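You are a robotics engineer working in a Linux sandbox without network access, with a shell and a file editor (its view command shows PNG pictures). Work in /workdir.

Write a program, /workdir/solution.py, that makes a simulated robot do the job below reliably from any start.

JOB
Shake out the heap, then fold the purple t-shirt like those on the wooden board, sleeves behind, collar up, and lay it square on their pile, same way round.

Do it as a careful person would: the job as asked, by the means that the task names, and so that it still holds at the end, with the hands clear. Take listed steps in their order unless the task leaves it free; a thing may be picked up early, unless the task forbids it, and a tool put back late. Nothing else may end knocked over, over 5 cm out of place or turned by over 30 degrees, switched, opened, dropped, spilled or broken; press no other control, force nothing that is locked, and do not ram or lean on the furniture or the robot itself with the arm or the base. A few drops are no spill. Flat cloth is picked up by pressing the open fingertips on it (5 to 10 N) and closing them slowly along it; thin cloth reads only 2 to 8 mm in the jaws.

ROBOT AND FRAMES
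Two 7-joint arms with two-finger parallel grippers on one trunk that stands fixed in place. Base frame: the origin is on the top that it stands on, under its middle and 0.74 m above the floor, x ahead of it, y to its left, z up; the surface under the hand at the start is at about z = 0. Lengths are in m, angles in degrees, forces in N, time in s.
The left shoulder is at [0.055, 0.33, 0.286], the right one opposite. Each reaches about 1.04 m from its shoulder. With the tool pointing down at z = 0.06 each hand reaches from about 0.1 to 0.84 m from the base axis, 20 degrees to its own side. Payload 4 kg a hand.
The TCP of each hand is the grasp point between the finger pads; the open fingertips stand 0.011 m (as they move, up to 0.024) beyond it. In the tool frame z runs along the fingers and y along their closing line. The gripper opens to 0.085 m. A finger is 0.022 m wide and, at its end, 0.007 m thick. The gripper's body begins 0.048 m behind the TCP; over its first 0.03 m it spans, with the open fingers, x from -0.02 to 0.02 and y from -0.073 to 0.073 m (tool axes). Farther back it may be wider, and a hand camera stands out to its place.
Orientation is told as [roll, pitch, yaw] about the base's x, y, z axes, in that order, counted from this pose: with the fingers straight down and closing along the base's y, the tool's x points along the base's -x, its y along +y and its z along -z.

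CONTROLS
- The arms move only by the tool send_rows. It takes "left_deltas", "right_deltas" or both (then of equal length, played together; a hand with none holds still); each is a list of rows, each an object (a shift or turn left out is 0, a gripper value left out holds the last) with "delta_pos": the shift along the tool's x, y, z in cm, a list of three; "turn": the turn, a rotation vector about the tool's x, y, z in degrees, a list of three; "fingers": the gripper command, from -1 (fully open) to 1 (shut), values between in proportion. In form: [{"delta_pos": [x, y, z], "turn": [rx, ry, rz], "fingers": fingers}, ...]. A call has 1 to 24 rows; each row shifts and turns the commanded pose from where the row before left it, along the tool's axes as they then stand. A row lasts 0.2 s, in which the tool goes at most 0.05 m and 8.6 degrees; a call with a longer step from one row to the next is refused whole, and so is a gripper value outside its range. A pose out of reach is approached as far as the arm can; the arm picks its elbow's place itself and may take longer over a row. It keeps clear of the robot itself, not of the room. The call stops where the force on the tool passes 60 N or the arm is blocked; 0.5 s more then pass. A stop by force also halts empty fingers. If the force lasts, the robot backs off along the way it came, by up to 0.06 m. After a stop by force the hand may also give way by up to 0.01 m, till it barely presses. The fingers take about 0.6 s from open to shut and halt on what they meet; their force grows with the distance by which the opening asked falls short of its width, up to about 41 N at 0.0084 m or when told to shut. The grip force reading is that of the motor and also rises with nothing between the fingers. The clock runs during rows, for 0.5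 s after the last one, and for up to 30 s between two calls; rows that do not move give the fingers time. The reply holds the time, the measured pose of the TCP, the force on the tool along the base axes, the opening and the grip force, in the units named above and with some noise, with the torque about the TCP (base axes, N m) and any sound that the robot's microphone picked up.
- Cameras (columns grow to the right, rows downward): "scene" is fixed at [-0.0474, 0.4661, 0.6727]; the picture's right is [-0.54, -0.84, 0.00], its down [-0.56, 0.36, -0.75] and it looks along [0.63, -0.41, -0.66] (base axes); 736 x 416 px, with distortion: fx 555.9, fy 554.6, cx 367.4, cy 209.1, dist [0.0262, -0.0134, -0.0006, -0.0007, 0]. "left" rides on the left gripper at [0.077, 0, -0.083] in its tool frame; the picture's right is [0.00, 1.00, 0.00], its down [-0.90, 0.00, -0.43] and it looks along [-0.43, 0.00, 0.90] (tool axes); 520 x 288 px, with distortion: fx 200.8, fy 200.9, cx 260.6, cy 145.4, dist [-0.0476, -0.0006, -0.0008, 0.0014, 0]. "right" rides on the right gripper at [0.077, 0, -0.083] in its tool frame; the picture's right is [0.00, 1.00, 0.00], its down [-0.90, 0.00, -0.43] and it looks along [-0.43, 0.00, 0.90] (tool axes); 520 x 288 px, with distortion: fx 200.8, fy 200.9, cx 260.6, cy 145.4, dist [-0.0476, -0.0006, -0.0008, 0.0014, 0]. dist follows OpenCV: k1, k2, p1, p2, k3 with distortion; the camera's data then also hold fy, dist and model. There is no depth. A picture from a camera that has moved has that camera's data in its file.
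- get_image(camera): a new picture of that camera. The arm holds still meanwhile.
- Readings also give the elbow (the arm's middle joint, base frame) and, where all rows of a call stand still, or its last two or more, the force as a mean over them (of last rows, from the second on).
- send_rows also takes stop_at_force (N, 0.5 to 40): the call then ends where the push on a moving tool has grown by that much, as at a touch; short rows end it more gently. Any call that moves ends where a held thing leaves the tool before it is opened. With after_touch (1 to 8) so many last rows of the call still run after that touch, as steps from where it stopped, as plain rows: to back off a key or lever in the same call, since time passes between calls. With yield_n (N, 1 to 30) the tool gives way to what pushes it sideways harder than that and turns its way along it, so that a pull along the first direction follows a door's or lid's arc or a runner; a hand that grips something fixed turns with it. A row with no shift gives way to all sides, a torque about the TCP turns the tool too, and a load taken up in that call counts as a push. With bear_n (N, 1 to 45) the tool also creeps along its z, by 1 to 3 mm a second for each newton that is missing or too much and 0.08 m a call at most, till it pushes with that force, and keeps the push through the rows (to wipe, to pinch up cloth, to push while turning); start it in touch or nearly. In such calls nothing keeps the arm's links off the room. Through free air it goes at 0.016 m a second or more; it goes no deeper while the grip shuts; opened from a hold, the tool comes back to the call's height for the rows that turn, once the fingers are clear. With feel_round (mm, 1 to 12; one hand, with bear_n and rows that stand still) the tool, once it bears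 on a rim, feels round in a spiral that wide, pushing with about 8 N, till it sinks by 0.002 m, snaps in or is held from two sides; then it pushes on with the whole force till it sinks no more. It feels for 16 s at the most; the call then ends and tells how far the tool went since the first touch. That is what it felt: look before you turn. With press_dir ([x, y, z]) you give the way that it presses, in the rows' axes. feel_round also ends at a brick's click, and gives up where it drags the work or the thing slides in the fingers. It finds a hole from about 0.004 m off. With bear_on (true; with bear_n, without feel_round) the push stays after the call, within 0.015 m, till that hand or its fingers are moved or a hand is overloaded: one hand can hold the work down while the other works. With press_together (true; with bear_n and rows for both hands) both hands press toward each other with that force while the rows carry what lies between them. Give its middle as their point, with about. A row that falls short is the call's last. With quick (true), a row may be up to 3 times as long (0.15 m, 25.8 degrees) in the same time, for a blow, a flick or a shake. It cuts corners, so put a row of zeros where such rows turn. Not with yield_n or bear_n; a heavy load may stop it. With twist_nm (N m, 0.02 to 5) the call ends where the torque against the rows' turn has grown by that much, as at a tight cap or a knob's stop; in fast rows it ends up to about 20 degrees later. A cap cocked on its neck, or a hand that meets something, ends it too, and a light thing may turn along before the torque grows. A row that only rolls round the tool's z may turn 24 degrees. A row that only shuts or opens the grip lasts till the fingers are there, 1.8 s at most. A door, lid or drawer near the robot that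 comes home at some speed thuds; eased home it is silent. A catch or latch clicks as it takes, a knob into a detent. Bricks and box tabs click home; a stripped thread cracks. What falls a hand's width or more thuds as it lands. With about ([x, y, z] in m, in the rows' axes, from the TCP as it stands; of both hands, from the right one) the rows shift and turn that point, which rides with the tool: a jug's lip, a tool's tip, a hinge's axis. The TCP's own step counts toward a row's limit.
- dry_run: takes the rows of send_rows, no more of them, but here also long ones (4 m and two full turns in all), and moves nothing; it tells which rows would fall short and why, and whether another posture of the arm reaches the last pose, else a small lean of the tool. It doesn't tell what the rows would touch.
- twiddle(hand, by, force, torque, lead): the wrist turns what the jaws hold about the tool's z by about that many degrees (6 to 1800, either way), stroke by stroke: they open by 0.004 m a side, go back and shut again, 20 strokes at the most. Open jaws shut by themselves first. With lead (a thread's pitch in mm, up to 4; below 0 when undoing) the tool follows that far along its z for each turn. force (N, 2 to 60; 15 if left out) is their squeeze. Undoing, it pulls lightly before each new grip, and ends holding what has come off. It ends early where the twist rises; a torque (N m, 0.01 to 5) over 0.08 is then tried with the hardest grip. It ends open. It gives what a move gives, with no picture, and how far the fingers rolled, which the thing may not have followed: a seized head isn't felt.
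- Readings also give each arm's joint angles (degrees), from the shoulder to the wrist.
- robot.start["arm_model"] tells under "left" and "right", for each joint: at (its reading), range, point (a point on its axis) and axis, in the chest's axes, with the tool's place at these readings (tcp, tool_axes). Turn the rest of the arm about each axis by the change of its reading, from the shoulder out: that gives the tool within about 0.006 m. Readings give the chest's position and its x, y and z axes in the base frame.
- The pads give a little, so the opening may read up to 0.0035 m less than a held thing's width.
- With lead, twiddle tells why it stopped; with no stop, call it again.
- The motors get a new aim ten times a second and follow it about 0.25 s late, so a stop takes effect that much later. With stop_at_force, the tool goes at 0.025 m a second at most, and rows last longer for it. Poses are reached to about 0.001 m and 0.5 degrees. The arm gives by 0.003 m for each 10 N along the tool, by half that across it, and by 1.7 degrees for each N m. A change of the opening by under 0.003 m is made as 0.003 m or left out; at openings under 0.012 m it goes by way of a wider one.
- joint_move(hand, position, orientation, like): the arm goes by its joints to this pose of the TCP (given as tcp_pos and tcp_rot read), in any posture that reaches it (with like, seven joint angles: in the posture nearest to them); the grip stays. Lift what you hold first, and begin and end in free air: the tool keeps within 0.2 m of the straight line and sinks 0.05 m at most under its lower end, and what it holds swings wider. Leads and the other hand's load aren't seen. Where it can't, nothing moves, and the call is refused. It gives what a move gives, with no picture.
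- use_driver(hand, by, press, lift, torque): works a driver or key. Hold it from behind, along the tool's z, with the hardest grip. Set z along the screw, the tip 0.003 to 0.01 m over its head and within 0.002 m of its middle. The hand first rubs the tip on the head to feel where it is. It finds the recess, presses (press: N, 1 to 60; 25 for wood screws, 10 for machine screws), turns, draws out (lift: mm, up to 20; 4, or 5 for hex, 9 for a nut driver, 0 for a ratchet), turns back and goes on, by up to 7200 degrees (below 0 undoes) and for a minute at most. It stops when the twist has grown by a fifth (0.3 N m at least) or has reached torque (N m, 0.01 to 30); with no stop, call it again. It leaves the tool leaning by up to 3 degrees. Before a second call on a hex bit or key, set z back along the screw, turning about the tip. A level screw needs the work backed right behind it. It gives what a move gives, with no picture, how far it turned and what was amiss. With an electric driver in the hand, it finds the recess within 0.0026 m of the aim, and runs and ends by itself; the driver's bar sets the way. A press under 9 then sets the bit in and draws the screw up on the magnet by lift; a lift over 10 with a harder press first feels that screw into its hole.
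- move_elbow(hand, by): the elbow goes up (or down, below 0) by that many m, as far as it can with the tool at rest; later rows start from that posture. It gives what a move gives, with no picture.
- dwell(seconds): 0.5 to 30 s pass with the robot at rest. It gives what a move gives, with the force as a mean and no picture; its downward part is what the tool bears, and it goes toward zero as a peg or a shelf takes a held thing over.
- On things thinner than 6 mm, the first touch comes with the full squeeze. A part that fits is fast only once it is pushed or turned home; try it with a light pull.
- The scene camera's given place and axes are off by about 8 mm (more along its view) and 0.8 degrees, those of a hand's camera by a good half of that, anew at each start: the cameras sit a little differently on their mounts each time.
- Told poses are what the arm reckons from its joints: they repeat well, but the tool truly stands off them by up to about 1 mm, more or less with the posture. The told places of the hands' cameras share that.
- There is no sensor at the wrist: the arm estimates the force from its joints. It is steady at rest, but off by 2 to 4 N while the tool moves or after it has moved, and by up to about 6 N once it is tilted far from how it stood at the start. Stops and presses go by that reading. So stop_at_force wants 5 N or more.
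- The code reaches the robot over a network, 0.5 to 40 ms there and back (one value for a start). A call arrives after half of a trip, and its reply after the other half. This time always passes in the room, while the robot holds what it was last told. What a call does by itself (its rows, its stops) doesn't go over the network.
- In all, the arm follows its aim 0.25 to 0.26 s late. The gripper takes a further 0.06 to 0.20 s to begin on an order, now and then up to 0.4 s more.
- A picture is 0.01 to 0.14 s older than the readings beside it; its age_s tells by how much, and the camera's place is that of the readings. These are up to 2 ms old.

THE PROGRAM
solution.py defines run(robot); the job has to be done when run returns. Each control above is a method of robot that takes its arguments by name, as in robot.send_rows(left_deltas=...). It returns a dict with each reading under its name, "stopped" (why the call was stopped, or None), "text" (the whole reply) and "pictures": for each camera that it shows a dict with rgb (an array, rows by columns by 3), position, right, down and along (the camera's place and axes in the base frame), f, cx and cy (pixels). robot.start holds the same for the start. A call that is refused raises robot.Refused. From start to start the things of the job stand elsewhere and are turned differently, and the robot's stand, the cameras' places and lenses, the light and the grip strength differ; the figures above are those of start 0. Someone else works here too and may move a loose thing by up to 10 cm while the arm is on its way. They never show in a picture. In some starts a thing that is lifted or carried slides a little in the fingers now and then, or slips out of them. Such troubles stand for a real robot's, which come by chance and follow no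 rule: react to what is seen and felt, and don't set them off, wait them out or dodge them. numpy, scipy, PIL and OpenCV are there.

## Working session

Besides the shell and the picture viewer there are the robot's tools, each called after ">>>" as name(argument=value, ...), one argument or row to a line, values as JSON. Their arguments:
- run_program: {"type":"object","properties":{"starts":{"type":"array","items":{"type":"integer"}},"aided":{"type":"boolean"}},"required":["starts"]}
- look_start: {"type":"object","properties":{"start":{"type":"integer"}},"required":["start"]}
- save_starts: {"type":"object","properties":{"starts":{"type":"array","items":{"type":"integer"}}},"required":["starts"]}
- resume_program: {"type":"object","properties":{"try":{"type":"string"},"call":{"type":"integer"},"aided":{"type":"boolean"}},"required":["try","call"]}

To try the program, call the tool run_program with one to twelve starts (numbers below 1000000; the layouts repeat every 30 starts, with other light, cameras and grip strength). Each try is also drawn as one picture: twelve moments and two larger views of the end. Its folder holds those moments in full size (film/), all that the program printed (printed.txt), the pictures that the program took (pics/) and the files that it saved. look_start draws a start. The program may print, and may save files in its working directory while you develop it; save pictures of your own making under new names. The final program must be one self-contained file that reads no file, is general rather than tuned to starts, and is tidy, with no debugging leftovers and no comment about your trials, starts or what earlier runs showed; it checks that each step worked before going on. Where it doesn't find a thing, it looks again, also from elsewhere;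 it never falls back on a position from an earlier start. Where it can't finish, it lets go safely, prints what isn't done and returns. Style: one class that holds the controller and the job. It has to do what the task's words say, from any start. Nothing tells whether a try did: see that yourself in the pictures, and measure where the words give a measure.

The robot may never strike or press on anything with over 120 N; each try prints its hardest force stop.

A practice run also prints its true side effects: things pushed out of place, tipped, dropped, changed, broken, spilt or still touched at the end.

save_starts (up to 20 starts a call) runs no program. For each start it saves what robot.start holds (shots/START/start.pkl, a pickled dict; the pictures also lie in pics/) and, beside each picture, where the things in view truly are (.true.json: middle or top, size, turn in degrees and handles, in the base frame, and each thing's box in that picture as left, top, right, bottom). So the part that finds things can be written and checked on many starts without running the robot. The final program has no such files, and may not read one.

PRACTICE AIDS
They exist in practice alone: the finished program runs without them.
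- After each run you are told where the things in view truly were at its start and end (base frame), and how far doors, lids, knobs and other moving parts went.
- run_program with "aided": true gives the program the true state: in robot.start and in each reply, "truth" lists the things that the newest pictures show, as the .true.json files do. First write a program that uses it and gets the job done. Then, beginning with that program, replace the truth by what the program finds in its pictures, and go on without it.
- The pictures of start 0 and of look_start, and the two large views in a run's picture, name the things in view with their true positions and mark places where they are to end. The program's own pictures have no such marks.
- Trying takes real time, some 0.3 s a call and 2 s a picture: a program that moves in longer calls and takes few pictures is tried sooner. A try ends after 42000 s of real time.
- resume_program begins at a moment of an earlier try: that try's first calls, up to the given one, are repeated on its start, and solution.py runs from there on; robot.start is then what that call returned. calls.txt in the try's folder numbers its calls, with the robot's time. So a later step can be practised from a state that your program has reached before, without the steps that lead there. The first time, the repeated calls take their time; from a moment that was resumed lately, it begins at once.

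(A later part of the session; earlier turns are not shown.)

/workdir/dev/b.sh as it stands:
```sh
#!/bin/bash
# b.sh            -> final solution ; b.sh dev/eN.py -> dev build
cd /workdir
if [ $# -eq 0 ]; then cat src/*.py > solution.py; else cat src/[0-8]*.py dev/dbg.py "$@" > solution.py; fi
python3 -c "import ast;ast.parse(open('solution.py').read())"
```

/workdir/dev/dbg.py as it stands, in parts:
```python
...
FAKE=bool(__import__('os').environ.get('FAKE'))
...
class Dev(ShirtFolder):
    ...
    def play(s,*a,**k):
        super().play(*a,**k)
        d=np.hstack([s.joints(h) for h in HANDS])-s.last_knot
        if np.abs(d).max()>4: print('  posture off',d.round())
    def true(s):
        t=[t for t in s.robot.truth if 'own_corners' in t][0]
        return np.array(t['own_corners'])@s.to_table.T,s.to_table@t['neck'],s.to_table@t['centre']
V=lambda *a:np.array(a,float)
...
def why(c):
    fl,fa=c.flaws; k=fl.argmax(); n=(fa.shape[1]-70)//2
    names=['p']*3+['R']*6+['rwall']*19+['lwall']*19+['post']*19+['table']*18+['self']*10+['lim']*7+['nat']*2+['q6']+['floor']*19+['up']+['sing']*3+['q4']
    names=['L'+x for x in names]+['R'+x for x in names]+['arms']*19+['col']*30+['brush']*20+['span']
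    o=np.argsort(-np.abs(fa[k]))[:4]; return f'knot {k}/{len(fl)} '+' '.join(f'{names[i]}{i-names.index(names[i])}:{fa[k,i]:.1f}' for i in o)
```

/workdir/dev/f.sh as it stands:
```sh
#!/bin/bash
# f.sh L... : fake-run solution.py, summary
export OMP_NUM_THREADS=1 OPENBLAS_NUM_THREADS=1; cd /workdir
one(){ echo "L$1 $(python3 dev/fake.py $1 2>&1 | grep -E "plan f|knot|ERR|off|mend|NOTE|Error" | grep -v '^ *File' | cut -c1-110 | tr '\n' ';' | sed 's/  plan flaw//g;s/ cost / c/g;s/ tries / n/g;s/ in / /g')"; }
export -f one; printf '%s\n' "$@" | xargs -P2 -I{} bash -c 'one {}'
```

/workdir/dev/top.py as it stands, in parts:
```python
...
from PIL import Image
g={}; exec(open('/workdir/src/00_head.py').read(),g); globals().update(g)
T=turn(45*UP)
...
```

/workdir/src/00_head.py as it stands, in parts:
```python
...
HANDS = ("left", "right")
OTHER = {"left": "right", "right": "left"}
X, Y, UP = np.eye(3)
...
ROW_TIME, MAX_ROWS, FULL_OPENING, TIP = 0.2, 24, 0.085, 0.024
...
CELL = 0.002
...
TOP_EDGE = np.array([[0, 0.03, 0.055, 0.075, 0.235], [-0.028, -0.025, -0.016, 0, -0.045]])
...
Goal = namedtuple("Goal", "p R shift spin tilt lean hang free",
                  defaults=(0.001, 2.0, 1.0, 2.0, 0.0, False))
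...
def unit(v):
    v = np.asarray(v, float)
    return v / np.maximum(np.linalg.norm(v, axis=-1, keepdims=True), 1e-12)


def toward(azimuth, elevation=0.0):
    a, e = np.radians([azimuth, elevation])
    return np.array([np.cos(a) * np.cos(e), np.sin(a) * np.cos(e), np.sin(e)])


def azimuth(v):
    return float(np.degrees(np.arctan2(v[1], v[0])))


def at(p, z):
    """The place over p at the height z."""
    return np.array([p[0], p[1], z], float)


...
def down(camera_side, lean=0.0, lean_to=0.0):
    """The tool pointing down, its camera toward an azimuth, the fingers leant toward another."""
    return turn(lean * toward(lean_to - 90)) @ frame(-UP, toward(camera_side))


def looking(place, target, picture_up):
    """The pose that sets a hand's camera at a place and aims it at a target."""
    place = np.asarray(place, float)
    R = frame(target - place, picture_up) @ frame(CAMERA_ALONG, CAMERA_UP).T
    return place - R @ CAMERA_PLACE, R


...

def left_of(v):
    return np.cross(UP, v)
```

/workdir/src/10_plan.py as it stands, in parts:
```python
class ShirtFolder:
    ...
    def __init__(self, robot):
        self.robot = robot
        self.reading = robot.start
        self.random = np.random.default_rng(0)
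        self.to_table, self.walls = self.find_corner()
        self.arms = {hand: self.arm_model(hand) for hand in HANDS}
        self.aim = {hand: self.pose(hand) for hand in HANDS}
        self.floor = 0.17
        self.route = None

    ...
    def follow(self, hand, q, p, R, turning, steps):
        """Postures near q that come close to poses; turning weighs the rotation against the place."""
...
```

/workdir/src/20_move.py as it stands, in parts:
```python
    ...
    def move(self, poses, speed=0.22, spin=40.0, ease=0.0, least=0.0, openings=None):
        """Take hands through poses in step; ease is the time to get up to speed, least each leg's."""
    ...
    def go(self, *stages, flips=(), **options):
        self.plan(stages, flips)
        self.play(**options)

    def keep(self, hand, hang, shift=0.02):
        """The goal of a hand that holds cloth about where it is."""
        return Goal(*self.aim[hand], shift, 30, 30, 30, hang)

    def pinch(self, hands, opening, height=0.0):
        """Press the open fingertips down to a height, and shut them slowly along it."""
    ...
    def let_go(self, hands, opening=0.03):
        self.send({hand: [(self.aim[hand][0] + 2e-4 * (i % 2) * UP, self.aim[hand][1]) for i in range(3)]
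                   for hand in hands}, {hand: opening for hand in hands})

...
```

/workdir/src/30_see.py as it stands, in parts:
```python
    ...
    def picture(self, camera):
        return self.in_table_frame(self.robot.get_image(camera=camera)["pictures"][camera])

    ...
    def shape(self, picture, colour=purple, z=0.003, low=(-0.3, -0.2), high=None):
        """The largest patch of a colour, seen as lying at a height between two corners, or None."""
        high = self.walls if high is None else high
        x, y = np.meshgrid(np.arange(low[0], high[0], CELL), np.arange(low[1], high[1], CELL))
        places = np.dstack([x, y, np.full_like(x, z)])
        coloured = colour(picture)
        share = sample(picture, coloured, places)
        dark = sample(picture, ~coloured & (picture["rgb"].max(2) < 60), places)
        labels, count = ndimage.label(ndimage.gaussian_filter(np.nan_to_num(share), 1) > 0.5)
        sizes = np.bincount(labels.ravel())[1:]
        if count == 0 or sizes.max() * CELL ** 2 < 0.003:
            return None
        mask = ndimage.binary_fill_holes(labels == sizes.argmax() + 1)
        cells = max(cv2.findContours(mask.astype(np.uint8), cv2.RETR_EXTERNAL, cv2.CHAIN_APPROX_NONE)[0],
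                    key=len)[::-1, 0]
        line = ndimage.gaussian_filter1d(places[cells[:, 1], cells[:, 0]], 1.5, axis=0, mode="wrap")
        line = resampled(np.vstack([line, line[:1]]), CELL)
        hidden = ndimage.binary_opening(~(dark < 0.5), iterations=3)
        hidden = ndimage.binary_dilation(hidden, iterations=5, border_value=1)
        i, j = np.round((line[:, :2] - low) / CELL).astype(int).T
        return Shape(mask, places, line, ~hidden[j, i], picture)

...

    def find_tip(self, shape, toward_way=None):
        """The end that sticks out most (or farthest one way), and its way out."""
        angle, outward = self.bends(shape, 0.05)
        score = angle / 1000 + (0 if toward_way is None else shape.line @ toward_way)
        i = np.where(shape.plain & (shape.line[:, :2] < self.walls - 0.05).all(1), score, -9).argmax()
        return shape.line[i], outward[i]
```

View /workdir/pics/t.png

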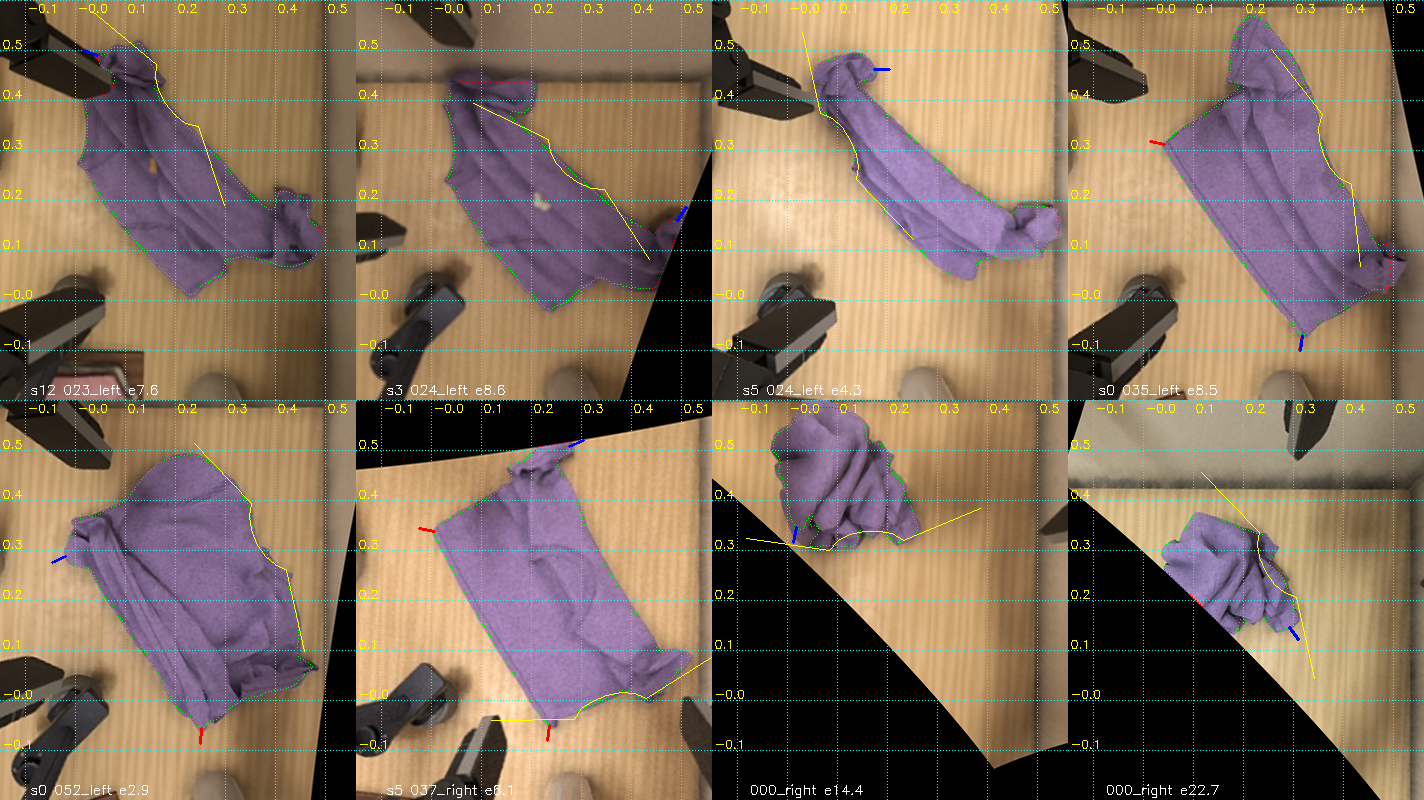

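```bash
cd /workdir; python3 - <<'EOF'
p='/workdir/src/30_see.py'; s=open(p).read()
s=s.replace('''        labels, count = ndimage.label(ndimage.gaussian_filter(np.nan_to_num(share), 1) > 0.5)
''','''        mask = (ndimage.gaussian_filter(np.nan_to_num(share), 1) > 0.5).astype(np.uint8)
        labels, count = ndimage.label(cv2.morphologyEx(mask, cv2.MORPH_CLOSE, disc(0.008)))
''')
s=s.replace('''        score = angle / 1000 + (0 if toward_way is None else shape.line @ toward_way)
''','''        spokes = shape.line - shape.places[shape.mask].mean(0)
        score = angle / 4000 + (np.linalg.norm(spokes, axis=1) if way is None else spokes @ way)
''').replace("def find_tip(self, shape, toward_way=None)","def find_tip(self, shape, way=None)")
s=s.replace("        self.random","        self.random")
open(p,'w').write(s)
p='/workdir/src/00_head.py'; s=open(p).read()
s=s.replace('''def left_of(v)''','''def disc(radius):
    return cv2.getStructuringElement(cv2.MORPH_ELLIPSE, (2 * int(radius / CELL) + 1,) * 2)


def left_of(v)''')
open(p,'w').write(s)
EOF
cat > src/40_job.py <<'EOF'
    # ---------------------------------------------------------------- handling

    def bay(self, ahead, left, z):
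        """A place told along and across the corner's bisector, kept clear of the walls."""
        left += np.clip(0.45 * (self.walls[1] - self.walls[0]), -0.05, 0.04)
        return np.minimum(ahead * toward(45) + left * toward(135) + z * UP, [*self.walls - 0.08, z])

    @staticmethod
    def holding(p, line, shift=0.02, slack=60.0, lean=0.0, lean_to=45.0):
        """The goal of a hand that holds cloth whose plane has the azimuth line."""
        return Goal(np.array(p, float), down(line, lean, lean_to), shift, slack, slack, slack, p[2])

    def spread(self, ahead, span, z, shift=0.012):
        """The goals of both hands as they hold the shirt up across the corner."""
        lean = np.interp(z, [0.3, 0.7], [0, 50])
        return {hand: self.holding(self.bay(ahead, side * span / 2, z), 135, shift, 45, lean)
                for hand, side in zip(HANDS, (1, -1))}

    @staticmethod
    def viewing(place, target, picture_up):
        pose = looking(place, np.array(target, float), toward(picture_up))
        return Goal(*pose, 0.03, 25, 12, 8, 0.0, True)

    def survey(self):
        """The shirt as each hand's camera sees it from above the table."""
        self.go({"left": self.viewing((0.10, 0.30, 0.55), (0.13, 0.27, 0), -5),
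                 "right": self.viewing((0.29, 0.07, 0.55), (0.26, 0.12, 0), 95)},
                openings=dict.fromkeys(HANDS, FULL_OPENING))
        return [shape for hand in HANDS if (shape := self.shape(self.picture(hand)))]

    def take(self, spots, then, meanwhile=None, opening=0.05, spin=10.0):
        """Pinch the cloth at spots (for each hand a place and the azimuth of the pinched ridge),
        with the route planned on through the stages that follow."""
        stages = [{**(meanwhile or {}),
                   **{hand: Goal(at(p, z), down(ridge), 0.001, spin, 1, 20, 0.0, free)
                      for hand, (p, ridge) in spots.items()}}
                  for z, free in ((0.09, True), (0.02, False))]
        self.plan(stages + then, tuple(spots))
        self.play(2, openings=dict.fromkeys(spots, opening))
        self.pinch(spots, opening, 0.001)

    def shake_and_lay(self, depth, span):
        """The stages that lift the shirt by two ends and lay it down with its lower edge trailing."""
        return [self.spread(0.26, 0.9 * span, 0.4, 0.04), self.spread(0.21, span, depth + 0.08),
                self.spread(0.15, span, depth + 0.02), self.spread(0.25, span, depth - 0.05),
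                self.spread(0.36, span, depth - 0.14), self.spread(0.45, span, depth - 0.32),
                self.spread(0.46, span, 0.1, 0.02)]

    def run_shake_and_lay(self):
        self.play(2)
        self.shake(HANDS, 0.035 * toward(45) + 0.015 * UP, 2)
        self.play(speed=0.22, ease=0.4)

    def open_heap(self, tip, way):
        """From one end of the heap to the shirt laid down by both sleeves."""
        lift = [self.holding((0.2, 0.28, 0.4), azimuth(way), 0.05, 90),
                self.holding((0.14, 0.3, 0.87), 105, 0.015, 60, 80, 105)]
        drag = [self.holding(p, 105, 0.015, 60, lean, 100) for p, lean in (
            ((0.05, 0.33, 0.81), 75), ((0.2, 0.28, 0.73), 65), ((0.33, 0.21, 0.65), 60),
            ((0.41, 0.16, 0.58), 55))]
        self.take({"right": (tip - 0.015 * way, azimuth(way))}, [{"right": g} for g in lift + drag],
                  opening=0.06)
        self.play(2)
        self.shake(["right"], 0.04 * toward(105) + 0.015 * UP, 3)
        self.play(speed=0.22, ease=0.4)
        tip, way = self.look_for_end("left", toward(155))
        self.take({"left": (tip - 0.012 * way, azimuth(way))}, self.shake_and_lay(0.56, 0.6)[:-1]
                  + [{"left": self.spread(0.46, 0.6, 0.12)["left"], "right": self.spread(0.42, 0.6, 0.25)["right"]}],
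                  {"right": self.keep("right", 0.58)}, spin=20)
        self.run_shake_and_lay()
        self.let_go(["left"])
        tip, way = self.look_for_end("left", toward(205))
        self.take({"left": (tip - 0.015 * way, azimuth(way))}, self.shake_and_lay(0.58, 0.6),
                  {"right": self.keep("right", 0.25)}, spin=20)
        self.run_shake_and_lay()
        self.let_go(HANDS)

    def look_for_end(self, hand, way):
        other = OTHER[hand]
        self.go({hand: self.viewing((0.1, 0.28, 0.45), (0.12, 0.26, 0), -5),
                 other: self.keep(other, self.aim[other][0][2])}, openings={hand: FULL_OPENING})
        return self.find_tip(self.shape(self.picture(hand)), way)

    def by_side(self, spots):
        """Two spots dealt out to the hands."""
        return dict(zip(HANDS, sorted(spots, key=lambda spot: spot[0] @ toward(-45))))

    def lay_by_hem(self, corners):
        spots = self.by_side([(p - 0.02 * way, azimuth(way) + 90) for p, way in corners])
        span = np.linalg.norm(spots["left"][0] - spots["right"][0])
        self.take(spots, self.shake_and_lay(0.645, span), spin=20)
        self.run_shake_and_lay()
        self.let_go(HANDS)

    def fold_in_half(self, middle, up, half=0.16):
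        inside = np.interp(half, *TOP_EDGE) - 0.02
        spots = self.by_side([(middle + inside * up + side * half * left_of(up), azimuth(up) + 90 - 12 * side)
                              for side in (1, -1)])
        end, y = self.walls[0] - 0.06, min(self.walls[1] - 0.27, 0.24)
        path = [(0.0, 0.66, 50), (0.0, 0.63, 50), (-0.12, 0.57, 45), (-0.32, 0.36, 25), (-0.34, 0.27, 10),
                (-0.2, 0.23, 10), (-0.06, 0.12, 15), (0.0, 0.025, 20)]
        stages = [{hand: self.holding((end + x, y + side * half, z), 90, 0.002, 25, lean, 0)
                   for hand, side in zip(HANDS, (1, -1))} for x, z, lean in path]
        self.take(spots, [self.spread(0.26, 2 * half, 0.4), self.spread(0.3, 2 * half, 0.71)] + stages)
        self.play(2)
        self.shake(HANDS, 0.035 * toward(45) + 0.015 * UP, 2)
        self.play(speed=0.2, ease=0.4)
        self.let_go(HANDS)
        self.move({hand: [(self.aim[hand][0] + 0.06 * UP, self.aim[hand][1])] for hand in HANDS})

EOF
cat > dev/j.py <<'EOF'
class Job(Dev):
    def survey(s):
        r=super().survey(); s.snap(); return r
    def snap(s):
        if not FAKE: s.picture('scene')
    def shake(s,*a,**k):
        super().shake(*a,**k); s.snap()
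    def plan(s,*a,**k):
        try: super().plan(*a,**k)
        except Setback: print(why(s)); raise
        if _os.environ.get('V'):
            for i in np.cumsum(s.route[2])-1: print('     ',s.route[0][i].round().astype(int))
    def look_for_end(s,hand,way):
        if FAKE:
            try: super().look_for_end(hand,way)
            except AttributeError: pass
            return (V(.09,.31,0),toward(155)) if way[1]>0 else (s.bay(.2,.1,0),toward(200))
        r=super().look_for_end(hand,way); print('END',r[0],azimuth(r[1])); return r
EOF
cat > dev/e8.py <<'EOF'
def exp(robot):
    c=Job(robot); shapes=c.survey()
    own,neck,mid=c.true(); tip,way=own[2],unit(at(own[2]-mid,0))
    if not FAKE: print('A',tip,azimuth(way),'seen',[(t[0].round(3),round(azimuth(t[1]))) for t in map(c.find_tip,shapes)])
    c.open_heap(tip,way)
    shapes=c.survey()
    hem=[(c.bay(.24,s*.225,0),toward(225-45*s)) for s in (1,-1)] if FAKE else next(filter(None,map(c.find_hem,shapes)))
    print('HEM',hem); c.lay_by_hem(hem)
    shapes=c.survey()
    e,m,u=(0,c.bay(.2,0,0),toward(225)) if FAKE else min(map(c.find_collar,shapes),key=lambda r:r[0])
    print('COLLAR',e,m,azimuth(u)); c.fold_in_half(m,u)
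    c.survey()
EOF
dev/b.sh dev/j.py dev/e8.py; V=1 python3 dev/fake.py 8 | grep -v '^#'
```

```text
walls [0.494 0.48 ] 45.00000000000001
  plan flaw 0.60 cost 18 tries 1 in 0.5s
      [ 34 -27  -3 107  -5  73  -8  32 -29   6 108 -13  76  33]
  plan flaw 0.60 cost 43 tries 1 in 1.4s
      [  31  -30    1  105   -1   75   -8   71   26   14  115   -9   40 -140]
      [  31  -30    1  105    0   76   -8   73   37   14  113  -10   36 -144]
      [  31  -31    2  105    0   77   -8   67    5   15   84   -3   70 -135]
      [  32  -31    1  105   -2   75   -8   76   -5    2   53   25   55 -143]
      [  32  -31    1  105   -2   74   -8   77   -4    4   63   13   42 -140]
      [  33  -29    0  105   -2   73   -8   72  -21   11   89   11   33 -141]
      [  33  -28   -1  105   -2   73   -8   63  -31   14   99   12   41 -145]
      [  33  -27   -1  105   -3   73   -8   53  -32   14  101   16   52 -148]
  posture off [-0. -0. -0. -0. -0.  0. -0. -3. -0. -4. -0.  4. -0. -4.]
  posture off [-0. -0. -0. -0. -0.  0. -0. -5.  0. -4. -0. -1. -0.  1.]
  ctrl off right [ 4. -0.  3.  0.  1.  0. -1.]
  plan flaw 0.60 cost 12 tries 1 in 0.5s
      [  43  -24    3  121   -5   59    9   50  -30    7  100   22   55 -148]
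  plan flaw 0.60 cost 78 tries 1 in 1.1s
      [  35   26  -12  118   12   50    9   48  -29    3   99   26   57 -146]
      [  38   36   -9  121   17   39    7   48  -28    2   98   26   60 -145]
      [  13  -27   -2  107   -2   84   74   50  -35    7  109   16   85 -137]
      [   7  -49   -9   86    6   85   73   41  -51   -9   89   23   86 -136]
      [   7  -53  -11   89    5   93   73   39  -52  -13   91   19   95 -136]
      [   8  -39   -7   97    5   86   74   37  -40   -7  100   23   90 -137]
      [  10  -23   -8  103    2   78   75   38  -22   -4  105   23   82 -137]
      [  13    4  -16  111    8   63   66   38    7   -3  112   23   68 -139]
      [  18   22  -15  116   15   51   59   38    5   -3  112   23   71 -140]
  ctrl off left [-3. -0.  1. -0. -3. -0.  3.]
  posture off [-4. -0.  2.  0. -4. -0.  4.  1.  0. -1. -0.  1.  1. -1.]
  posture off [-5.  1. -7. -0.  3.  1. -4.  2. -0.  2.  0. -0. -0.  0.]
  plan flaw 0.60 cost 11 tries 1 in 0.3s
      [   8  -24  -14  120  -21   64   36   43   10   -3  110   25   77 -140]
  plan flaw 0.60 cost 85 tries 1 in 1.4s
      [  30   27  -27  119    6   48  -36   43   10   -3  109   25   77 -139]
      [  34   37  -23  122   12   37  -38   43    9   -3  110   25   77 -139]
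      [  25  -27   -7  107   10   84   49   41  -29    0  108   16   87 -133]
      [  26  -47  -10   83   17   87   57   37  -47  -12   85   26   89 -130]
      [  27  -51  -12   86   13   95   57   37  -50  -14   87   20   97 -131]
      [  30  -40   -3   95   14   89   58   38  -40   -6   97   23   91 -131]
      [  34  -25    2  101   11   80   61   39  -24   -2  103   22   83 -131]
      [  35    1    6  111    7   64   64   40    6   -2  110   23   71 -139]
      [  35   23    6  117    8   48   63   41   30   -1  113   25   58 -146]
  ctrl off left [-3. -0.  1. -0. -3. -1.  3.]
  posture off [-8. -1.  3.  0. -8. -2.  8.  1.  0. -0. -0.  1.  0. -1.]
  mended 0.30
  plan flaw 0.60 cost 10 tries 1 in 0.4s
      [ 32 -25   4 107 -11  74  23  63 -32   6 109   9  74 -23]
HEM [(array([0.015, 0.324, 0.   ]), array([-1.,  0.,  0.])), (array([0.333, 0.006, 0.   ]), array([-0., -1.,  0.]))]
  plan flaw 0.60 cost 179 tries 1 in 2.3s
      [ 16  21  -7 129  -8  45 -24   9  18 -12 132  -7  41 145]
      [ 19  33  -7 130  -5  33 -21  15  32 -12 133   4  29 150]
      [  25  -23  -10  105   -1   80 -119   16  -25  -13  105   -3   81   66]
      [  17  -42  -20   74   13   83 -124    6  -43  -22   74   11   84   62]
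      [  20  -47  -21   78    9   89 -124    7  -49  -24   77   10   91   62]
      [  22  -36  -15   85    9   86 -123    6  -37  -23   85    9   87   63]
      [  21  -19  -11   90   10   79 -122    5  -21  -21   90   10   79   66]
      [  22    2  -17   99   16   70 -133    8    4  -27   97   13   72   60]
      [  26   28  -14  110   24   51 -147   17   29  -22  110   28   51   40]
  ctrl off left [ 3.  1. -1. -0.  3.  1. -3.]
  posture off [ 3.  1. -1. -0.  3.  1. -2.  5.  2. -3. -0.  6.  1. -5.]
  posture off [ 2. -0.  3.  0. -2. -0.  2.  4. -1.  6.  0. -4. -1.  3.]
  plan flaw 0.60 cost 13 tries 1 in 0.6s
      [ 53 -27   6 107   4  72 -15  28 -30  -1 108 -11  75  17]
COLLAR 0 [0.146 0.137 0.   ] -135.0
  plan flaw 0.79 cost 238 tries 3 in 5.6s
      [  66   20   20  129   -2   42   33   52   20    3  128    8   43 -155]
      [  65   33   18  129   -5   33   33   52   33    4  129    7   33 -160]
      [ 74 -12  14  97  14  90  33   5 -26 -10 108 -18  79 -94]
      [  75  -20   -1   61   36   98   42  -19  -37  -27   71   -6   80 -116]
      [  49   14   20   44   -9   70   99  -49  -35  -40   69    4   89 -128]
      [  48   14   20   49  -10   69  102  -50  -34  -41   71    3   90 -129]
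      [  53    0   18   68    1   72  102  -39  -41  -39   75   -6   99 -133]
      [  53  -15   16  108   10   69   98  -28  -42  -47  101  -36  100 -140]
      [  52   -4   22  113    3   66  104  -37  -41  -58  115  -45   93 -141]
      [  50   14   22  102   -7   56  110  -48  -40  -61  120  -32   80 -130]
      [  44   35   16   94  -19   39  116  -98  -36  -95  128  -38   58 -109]
      [  38   46    6   96  -29   16  120 -100  -59 -112  126  -41   41 -100]
  mended 0.68
  ctrl off right [-2. -1.  1. -0. -3.  0.  2.]
  posture off [ 4.  0.  1. -0.  2.  1. -2. -4. -1.  2.  0. -5.  0.  4.]
  mended 0.30
  posture off [ 2. -0.  3.  0. -7.  1.  6. -1.  1. -1.  0.  2. -1. -2.]
  plan flaw 0.60 cost 41 tries 1 in 0.5s
      [ 35 -25   8 107 -12  73  31  15 -31  -8 108 -15  77   7]
```

```bash
cd /workdir; dev/f.sh 0 1 2 3 5 6 9 10 12 14 | sed 's/ *posture off \[[^]]*\];//g; s/ *ctrl off [a-z]* \[[^]]*\];/ co/g' | cut -c1-420
```

```text
L0  0.60 c20 n1 0.2s; 0.60 c16 n1 1.0s; co  mended 0.12; 0.60 c4 n1 0.2s; 0.60 c61 n1 0.7s; co 0.60 c9 n1 0.2s; 0.60 c88 n1 0.8s; co  mended 0.31; 0.60 c6 n1 0.2s; 0.60 c154 n1 0.9s; co 0.60 c15 n1 0.2s; 0.60 c182 n1 1.5s; co  mended 0.35; 0.60 c13 n1 0.2s;
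L1  0.60 c13 n1 0.2s; 0.60 c19 n1 0.9s; co  mended 0.12; 0.60 c4 n1 0.2s; 0.60 c56 n1 0.7s; 0.60 c7 n1 0.2s; 0.67 c145 n2 1.4s;  mended 0.38; 0.60 c5 n1 0.2s; 0.60 c180 n1 0.8s; co  mended 0.13; 0.60 c19 n1 0.2s; 0.60 c206 n1 1.3s; co  mended 0.38; 0.60 c9 n1 0.2s;
L2  0.60 c10 n1 0.2s; 0.60 c17 n1 0.8s; co  mended 0.11; 0.60 c2 n1 0.2s; 0.60 c54 n1 0.7s; 0.60 c8 n1 0.2s; 0.60 c61 n1 0.9s; 0.60 c5 n1 0.2s; 0.60 c160 n1 1.6s; 0.60 c8 n1 0.2s; 0.60 c173 n1 1.2s;  mended 0.44; co  mended 0.24; 0.60 c30 n1 0.2s;
L3  0.60 c21 n1 0.3s; 0.60 c18 n1 0.8s; co 0.60 c2 n1 0.2s; 0.60 c62 n1 0.7s; 0.60 c9 n1 0.2s; 0.60 c68 n1 0.7s; co 0.60 c7 n1 0.2s; 0.60 c142 n1 1.4s; 0.60 c7 n1 0.2s; 0.60 c201 n1 1.1s; co  mended 0.23; 0.60 c30 n1 0.2s;
L6  0.60 c14 n1 0.2s; 0.60 c19 n1 0.8s; co  mended 0.12; 0.60 c4 n1 0.2s; 0.60 c59 n1 0.8s; 0.60 c9 n1 0.2s; 0.60 c71 n1 0.8s; co 0.60 c6 n1 0.2s; 0.60 c167 n1 0.8s; co 0.60 c18 n1 0.2s; 0.60 c218 n1 1.2s; co  mended 0.38; 0.60 c10 n1 0.2s;
L5  0.60 c13 n1 0.3s; 0.60 c12 n1 0.9s; co  mended 0.11; 0.60 c2 n1 0.2s; 0.60 c55 n1 0.8s; co 0.60 c8 n1 0.2s; 0.60 c70 n1 0.9s; co  mended 0.27; 0.60 c6 n1 0.2s; 0.60 c137 n1 0.9s; co  mended 0.16; 0.60 c9 n1 0.2s; 0.60 c165 n1 1.3s;  mended 0.36; 0.60 c15 n1 0.2s;
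L10  0.60 c12 n1 0.2s; 0.60 c12 n1 0.7s; co 0.60 c2 n1 0.2s; 0.60 c63 n1 0.7s; co 0.60 c9 n1 0.2s; 0.60 c74 n1 0.8s; co  mended 0.28; 0.60 c6 n1 0.2s; 0.60 c145 n1 1.4s; 0.60 c14 n1 0.2s; 0.60 c146 n1 1.1s;  mended 0.27; 0.60 c17 n1 0.2s;
L9  0.60 c10 n1 0.3s; 0.60 c22 n1 0.8s; co  mended 0.13; 0.60 c5 n1 0.2s; 0.60 c65 n1 0.7s; 0.60 c9 n1 0.3s; 0.60 c69 n1 1.0s; 0.60 c5 n1 0.2s; 0.64 c202 n1 1.5s; co  mended 0.18; 0.60 c13 n1 0.2s; 0.60 c196 n1 1.5s; co  mended 0.27; 0.60 c18 n1 0.2s;
L12  0.60 c13 n1 0.2s; 0.60 c22 n1 0.8s; co  mended 0.14; 0.60 c5 n1 0.2s; 0.60 c57 n1 0.9s; 0.60 c8 n1 0.3s; 0.60 c92 n1 0.9s; 0.60 c18 n1 0.3s; 0.60 c179 n1 0.9s; 0.60 c15 n1 0.2s; 0.60 c233 n1 1.2s; co  mended 0.38; 0.60 c11 n1 0.3s;
L14  0.60 c10 n1 0.2s; 0.60 c13 n1 0.8s; co  mended 0.10; 0.60 c2 n1 0.2s; 0.60 c60 n1 0.9s; co 0.60 c10 n1 0.3s; 0.60 c87 n1 0.8s; co  mended 0.29; 0.60 c6 n1 0.2s; 0.60 c229 n1 0.9s; 0.60 c10 n1 0.2s; 0.60 c172 n1 1.1s; co  mended 0.22; co 0.60 c19 n1 0.2s;
```

>>> run_program(
  starts=[0,1,2,3,5,8,9,10],
  aided=true,
)

```text
start 0: the program ran to its end; ended at 111 s after 50 calls; force stops 0; side effects: daisy tee is still touched; picture: runs/013_start0/film.png
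truly, at the start (base frame, m): daisy t-shirt middle [0.36, 0.194, 0.044], its own corners (two of the hem, then the upper outer ends) [[0.3, 0.12, 0.004], [0.354, 0.215, 0.002], [0.396, 0.046, 0.012], [0.269, 0.186, 0.001]], the middle of its top edge [0.46, 0.251, 0.004], 12% lying open
truly, at the end (base frame, m): daisy t-shirt middle [0.265, 0.034, 0.196], its own corners (two of the hem, then the upper outer ends) [[0.363, 0.246, 0.331], [0.14, -0.089, 0.344], [0.238, -0.107, 0.081], [0.411, 0.154, 0.001]], the middle of its top edge [0.251, -0.07, 0.002], 17% lying open
ERR Setback('a move was cut short: out of reach')

start 1: the program ran to its end; ended at 123 s after 57 calls; force stops 0; side effects: none; picture: runs/013_start1/film.png
truly, at the start (base frame, m): daisy t-shirt middle [0.413, 0.259, 0.044], its own corners (two of the hem, then the upper outer ends) [[0.363, 0.18, 0.004], [0.405, 0.279, 0.002], [0.467, 0.118, 0.012], [0.324, 0.241, 0.001]], the middle of its top edge [0.506, 0.328, 0.004], 12% lying open
truly, at the end (base frame, m): daisy t-shirt middle [0.342, -0.063, 0.017], its own corners (two of the hem, then the upper outer ends) [[0.596, 0.015, 0.025], [0.323, -0.173, 0.039], [0.166, -0.149, 0.027], [0.458, 0.076, 0.001]], the middle of its top edge [0.284, -0.138, 0.002], 36% lying open

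start 2: the program ran to its end; ended at 64 s after 32 calls; force stops 0; side effects: none; picture: runs/013_start2/film.png
truly, at the start (base frame, m): daisy t-shirt middle [0.286, 0.045, 0.044], its own corners (two of the hem, then the upper outer ends) [[0.222, -0.025, 0.004], [0.28, 0.066, 0.002], [0.313, -0.104, 0.012], [0.195, 0.043, 0.001]], the middle of its top edge [0.389, 0.096, 0.004], 12% lying open
truly, at the end (base frame, m): daisy t-shirt middle [0.343, 0.003, 0.029], its own corners (two of the hem, then the upper outer ends) [[0.246, 0.207, 0.032], [0.339, 0.141, 0.049], [0.361, -0.339, 0.024], [0.339, 0.165, 0.092]], the middle of its top edge [0.346, -0.094, 0.002], 22% lying open
ERR StopIteration()

start 3: the program ran to its end; ended at 62 s after 32 calls; force stops 0; side effects: none; picture: runs/013_start3/film.png
truly, at the start (base frame, m): daisy t-shirt middle [0.251, 0.071, 0.044], its own corners (two of the hem, then the upper outer ends) [[0.213, -0.015, 0.004], [0.239, 0.09, 0.002], [0.325, -0.061, 0.012], [0.165, 0.04, 0.001]], the middle of its top edge [0.332, 0.153, 0.004], 12% lying open
truly, at the end (base frame, m): daisy t-shirt middle [0.364, -0.006, 0.027], its own corners (two of the hem, then the upper outer ends) [[0.404, 0.102, 0.041], [0.327, 0.15, 0.002], [0.397, -0.351, 0.011], [0.338, 0.186, 0.001]], the middle of its top edge [0.328, -0.17, 0.002], 21% lying open
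ERR StopIteration()

start 5: the program ran to its end; ended at 119 s after 56 calls; force stops 0; side effects: none; picture: runs/013_start5/film.png
truly, at the start (base frame, m): daisy t-shirt middle [0.408, 0.201, 0.044], its own corners (two of the hem, then the upper outer ends) [[0.338, 0.138, 0.004], [0.405, 0.223, 0.002], [0.422, 0.05, 0.012], [0.317, 0.207, 0.001]], the middle of its top edge [0.516, 0.242, 0.004], 12% lying open
truly, at the end (base frame, m): daisy t-shirt middle [0.448, -0.031, 0.016], its own corners (two of the hem, then the upper outer ends) [[0.62, -0.05, 0.018], [0.376, -0.284, 0.02], [0.333, -0.143, 0.001], [0.504, 0.18, 0.032]], the middle of its top edge [0.495, 0.074, 0.004], 41% lying open

start 8: the program ran to its end; ended at 91 s after 43 calls; force stops 0; side effects: none; picture: runs/013_start8/film.png
truly, at the start (base frame, m): daisy t-shirt middle [0.251, 0.144, 0.044], its own corners (two of the hem, then the upper outer ends) [[0.173, 0.09, 0.004], [0.251, 0.165, 0.002], [0.244, -0.008, 0.012], [0.162, 0.162, 0.001]], the middle of its top edge [0.363, 0.17, 0.004], 12% lying open
truly, at the end (base frame, m): daisy t-shirt middle [0.386, 0.014, 0.02], its own corners (two of the hem, then the upper outer ends) [[0.399, 0.162, 0.051], [0.401, -0.19, 0.055], [0.375, -0.2, 0.001], [0.334, 0.254, 0.002]], the middle of its top edge [0.189, 0.027, 0.002], 33% lying open
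ERR Setback('there is no room for a move')

start 9: the program ran to its end; ended at 116 s after 56 calls; force stops 0; side effects: none; picture: runs/013_start9/film.png
truly, at the start (base frame, m): daisy t-shirt middle [0.271, 0.124, 0.044], its own corners (two of the hem, then the upper outer ends) [[0.215, 0.048, 0.004], [0.264, 0.145, 0.002], [0.314, -0.021, 0.012], [0.181, 0.112, 0.001]], the middle of its top edge [0.368, 0.186, 0.004], 12% lying open
truly, at the end (base frame, m): daisy t-shirt middle [0.349, -0.06, 0.013], its own corners (two of the hem, then the upper outer ends) [[0.567, -0.107, 0.015], [0.359, -0.207, 0.008], [0.203, -0.246, 0.001], [0.448, 0.131, 0.025]], the middle of its top edge [0.452, -0.133, 0.022], 38% lying open

start 10: the program ran to its end; ended at 116 s after 56 calls; force stops 0; side effects: none; picture: runs/013_start10/film.png
truly, at the start (base frame, m): daisy t-shirt middle [0.418, 0.151, 0.044], its own corners (two of the hem, then the upper outer ends) [[0.361, 0.076, 0.004], [0.411, 0.172, 0.002], [0.459, 0.005, 0.012], [0.328, 0.141, 0.001]], the middle of its top edge [0.516, 0.211, 0.004], 12% lying open
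truly, at the end (base frame, m): daisy t-shirt middle [0.402, -0.104, 0.014], its own corners (two of the hem, then the upper outer ends) [[0.646, 0.019, 0.022], [0.405, -0.264, 0.027], [0.19, -0.246, 0.007], [0.496, 0.076, 0.001]], the middle of its top edge [0.294, -0.162, 0.002], 42% lying open
```

```bash
cd /workdir; cat > dev/sheet.sh <<'EOF'
#!/bin/bash
# sheet.sh RUN cam first cols starts... : one row per start of that camera's top views -> pics/t.png
cd /workdir; r=$1; cam=$2; first=$3; n=$4; shift 4; fs=""
for s in "$@"; do l=($(ls runs/${r}_start$s/pics/*_$cam.png | tail -n +$((first+1)))); for i in $(seq 0 $((n-1))); do fs="$fs ${l[$i]:-${l[-1]}}"; done; done
K=${K:-res=.0028} C=$n python3 dev/see.py $fs
EOF
chmod +x dev/sheet.sh; dev/sheet.sh 013 left 1 6 0 1 2 3; for s in 0 1 2 3 5 8 9 10; do echo == $s; grep -E "ctrl off|reach|^A |END|COLLAR|knot" runs/013_start$s/log.txt | sed 's/array//g' | cut -c1-330; done
```

```text
== 0
A [0.253 0.308 0.012] -32.32869286780414 seen [(([0.268, 0.324, 0.003]), -33), (([0.27 , 0.323, 0.003]), -31)]
  ctrl off right [ 7.  0.  4.  0.  4.  0. -3.]
END [0.182 0.306 0.003] 165.8536928690803
END [0.033 0.294 0.003] -164.9616087261397
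  ctrl off right [-3.  0. -4.  0.  3. -1. -4.]
  ctrl off left [-3. -0. -4. -0.  3.  1. -3.]
  ctrl off right [-5. -1. -7. -0.  8. -1. -8.]
COLLAR 0.007369746425676768 [0.333 0.423 0.   ] 39.402037644436895
  ctrl off right [ 4. -1.  7.  0. -6. -2.  4.]
  ctrl off left [-4. -0. -4.  0. -0. -0.  0.]
#50 t111.2 rt1847 send l[0.129 0.399 0.401] q[58, -16, 31, 105, 3, 67, 106] Fz0.1 w0.004 r[0.134 0.081 0.407] q[-47, -33, -112, 78, 12, 106, -119] Fz3.9 w0.0036  right hand out of reach, approached as far as the arm can: row 10 (row 10: the arm would meet the robot's body; short by 0.02 m and 10.0 degrees)
  ctrl off left [ 4. -7. -1. -7.  2.  2. -5.]
  ctrl off right [ -4.  -1. -34. -20.  43.  14.  -0.]
    raise Setback("a move was cut short: %s" % (self.reading["stopped"] or "out of reach"))
<run_path>.Setback: a move was cut short: out of reach
== 1
A [0.247 0.414 0.012] -24.044223269367805 seen [(([0.253, 0.418, 0.003]), -28), (([0.258, 0.432, 0.003]), -17)]
  ctrl off right [11.  1.  6. -0.  8.  0. -5.]
END [0.133 0.29  0.003] 148.11791732782646
END [0.041 0.328 0.003] -172.01064117563527
  ctrl off right [-3.  0. -4. -0.  4. -0. -4.]
  ctrl off right [-5. -0. -6. -0.  6.  0. -7.]
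COLLAR 0.008562755783471359 [0.327 0.427 0.   ] 42.29296575261284
  ctrl off right [ 10.  20. -14.  -0.  17. -14. -24.]
== 2
A [0.295 0.148 0.012] -34.72899627952091 seen [(([0.317, 0.151, 0.003]), -32), (([0.302, 0.165, 0.003]), -37)]
END [0.122 0.282 0.003] 159.98246610817094
END [0.098 0.213 0.003] -152.90507321565053
== 3
A [0.276 0.182 0.012] -16.72474572274742 seen [(([0.283, 0.201, 0.003]), -20), (([0.277, 0.193, 0.003]), -18)]
  ctrl off right [-5.  0. -3. -0. -2.  0.  1.]
  ctrl off right [ 4.  0.  3. -0.  1.  0. -1.]
END [0.151 0.291 0.003] 152.23945074373978
END [0.081 0.295 0.003] 178.85432902565955
== 5
A [0.263 0.334 0.012] -39.70295189540321 seen [(([0.272, 0.346, 0.003]), -43), (([0.274, 0.338, 0.003]), -40)]
END [0.133 0.264 0.003] 164.80509113974142
END [0.06  0.362 0.003] -171.09423622286695
  ctrl off right [-2.  0. -3. -0.  3. -0. -3.]
  ctrl off right [-4. -0. -6. -0.  6. -0. -6.]
COLLAR 0.007893954036092317 [0.362 0.419 0.   ] 46.85369810115922
  ctrl off left [ 1.  0.  2. -0. -4.  1.  3.]
== 8
A [0.178 0.167 0.012] -47.63675842614044 seen [(([0.194, 0.175, 0.003]), -49), (([0.187, 0.18 , 0.003]), -47)]
END [0.135 0.291 0.003] 174.86027610040887
END [0.047 0.243 0.003] -162.19789068233615
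  ctrl off left [-3.  0. -4. -0.  3.  0. -4.]
  ctrl off right [-3.  1. -5. -0.  4.  0. -5.]
  ctrl off left [-3. -0. -4. -0.  3.  1. -3.]
  ctrl off right [-3. -1. -4. -0.  2.  1. -3.]
COLLAR 0.0077431433840899865 [0.342 0.079 0.   ] -80.11470149139744
knot 13/64 Rrwall10:4.7 Rrwall11:2.1 RR1:1.7 Rp0:-1.1
== 9
A [0.237 0.207 0.012] -28.482185747040436 seen [(([0.252, 0.211, 0.003]), -35), (([0.235, 0.224, 0.003]), -33)]
  ctrl off right [12.  1.  6.  0.  9. -0. -6.]
END [0.207 0.311 0.003] 150.35826449259542
END [0.049 0.263 0.003] -170.3875215346445
  ctrl off right [ 3.  1.  4. -0. -4. -0.  4.]
COLLAR 0.009955461382123333 [0.097 0.145 0.   ] -137.4954725800007
== 10
A [0.321 0.328 0.012] -29.314094079933568 seen [(([0.339, 0.342, 0.003]), -26), (([0.331, 0.345, 0.003]), -27)]
END [0.182 0.282 0.003] 126.46524181114043
END [0.09  0.294 0.003] -169.51449523980037
  ctrl off right [-3.  1. -4. -0.  3.  1. -4.]
COLLAR 0.007371513656610911 [0.41  0.339 0.   ] 43.26108771262992
```

View /workdir/pics/t.png

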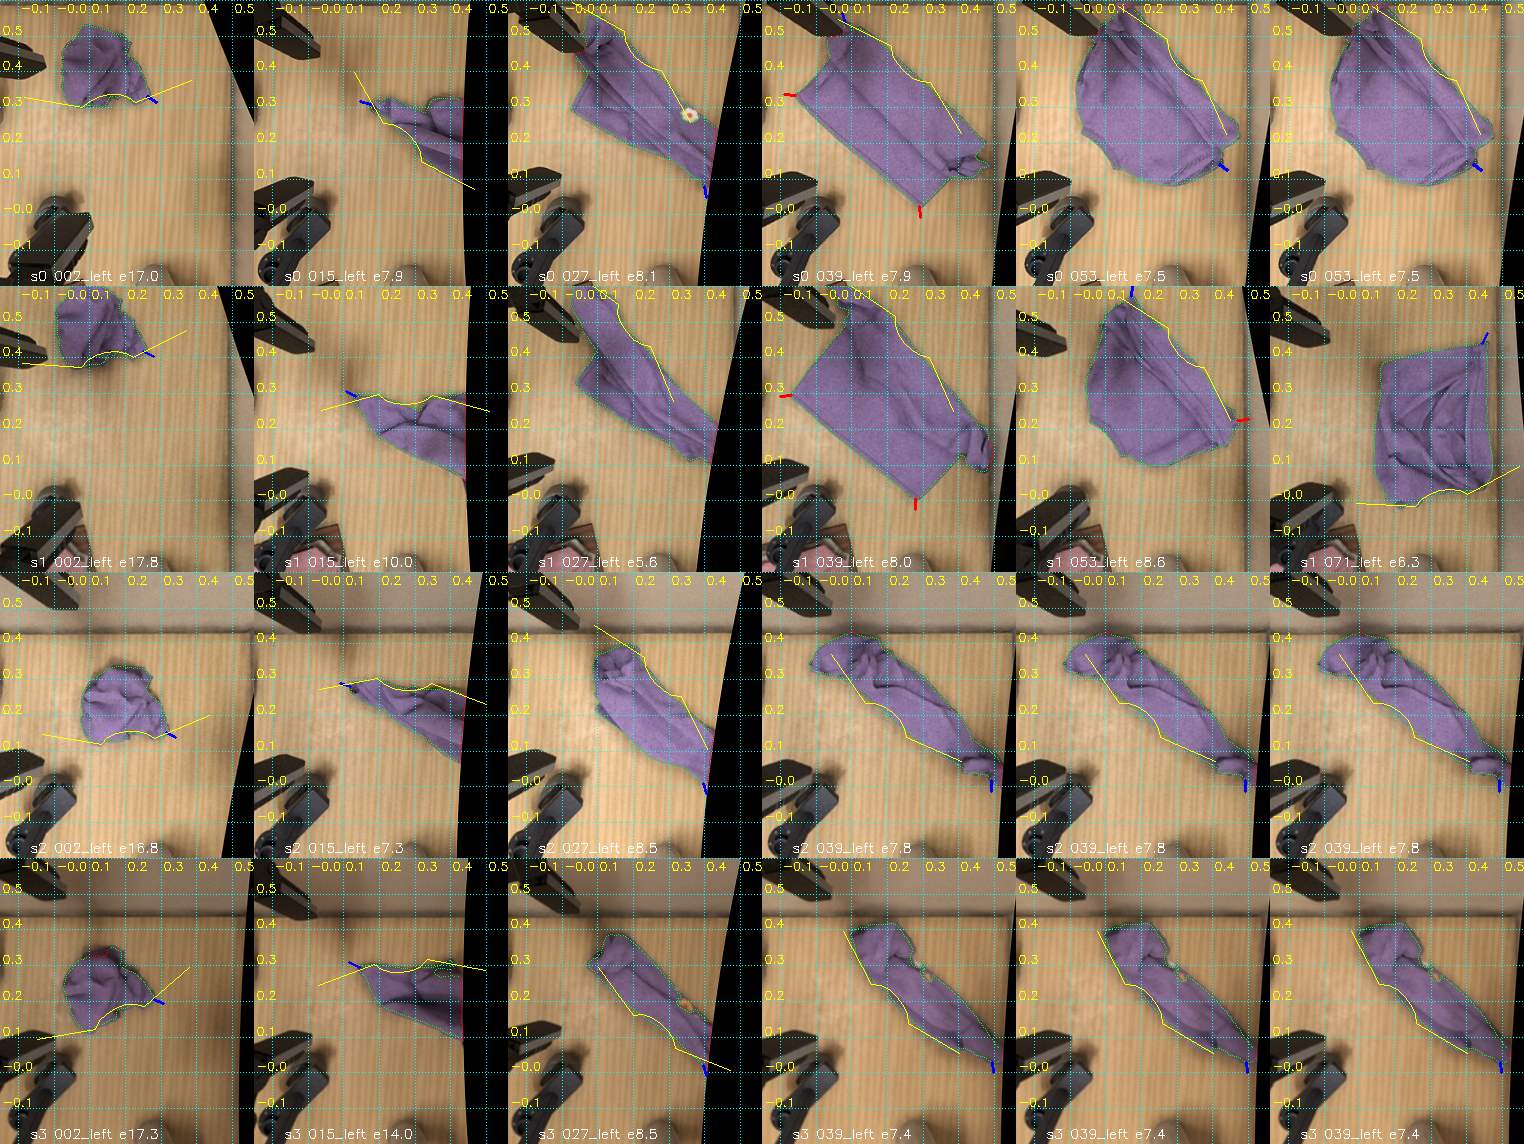

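```bash
cd /workdir; K="res=.0012,x=(-.08,.5),y=(-.05,.53)" C=3 python3 dev/top.py runs/013_start{0,1,5,8,9,10}/pics/05[1-4]_left.png; for s in 0 1 5 8 9 10; do grep -E "pic (left|scene)" runs/013_start$s/log.txt | sed -n '10,11p' | cut -c1-150; done
```

```text
#37 pic scene own [[-0.014, 0.311, 0.718], [0.256, 0.033, 0.718], [0.24, -0.016, 0.197], [-0.065, 0.316, 0.228]] neck [0.087 0.197 0.115] open 0.09
#41 pic left own [[0.115, 0.495, 0.056], [0.382, 0.193, 0.031], [0.408, 0.122, 0.001], [0.069, 0.503, 0.001]] neck [0.084 0.181 0.002] open 0.41
#37 pic scene own [[-0.021, 0.317, 0.721], [0.266, 0.033, 0.72], [0.247, -0.012, 0.21], [-0.059, 0.321, 0.231]] neck [0.104 0.196 0.124] open 0.09
#41 pic left own [[0.144, 0.523, 0.06], [0.386, 0.175, 0.048], [0.426, 0.178, 0.001], [0.106, 0.492, 0.001]] neck [0.106 0.187 0.002] open 0.36
#37 pic scene own [[-0.027, 0.324, 0.714], [0.257, 0.033, 0.705], [0.272, -0.002, 0.203], [-0.065, 0.337, 0.24]] neck [0.083 0.189 0.125] open 0.08
#41 pic left own [[0.194, 0.489, 0.038], [0.445, 0.231, 0.054], [0.389, 0.134, 0.001], [0.047, 0.468, 0.001]] neck [0.101 0.194 0.002] open 0.44
#37 pic scene own [[0.018, 0.273, 0.73], [0.286, 0.005, 0.723], [0.291, -0.009, 0.201], [-0.031, 0.281, 0.227]] neck [0.117 0.151 0.113] open 0.09
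#41 pic left own [[0.168, 0.397, 0.051], [0.418, 0.149, 0.055], [0.407, 0.124, 0.001], [0.057, 0.416, 0.002]] neck [0.115 0.153 0.002] open 0.33
#37 pic scene own [[0.012, 0.278, 0.704], [0.308, -0.008, 0.719], [0.263, -0.003, 0.173], [-0.017, 0.325, 0.22]] neck [0.091 0.175 0.092] open 0.1
#41 pic left own [[0.135, 0.398, 0.029], [0.355, 0.156, 0.033], [0.402, 0.052, 0.007], [0.048, 0.426, 0.015]] neck [0.087 0.17  0.002] open 0.38
#37 pic scene own [[0.009, 0.281, 0.721], [0.294, 0.003, 0.713], [0.286, -0.05, 0.209], [-0.021, 0.289, 0.214]] neck [0.145 0.155 0.115] open 0.08
#41 pic left own [[0.218, 0.5, 0.052], [0.45, 0.171, 0.061], [0.448, 0.107, 0.001], [0.094, 0.446, 0.001]] neck [0.127 0.138 0.002] open 0.41
```

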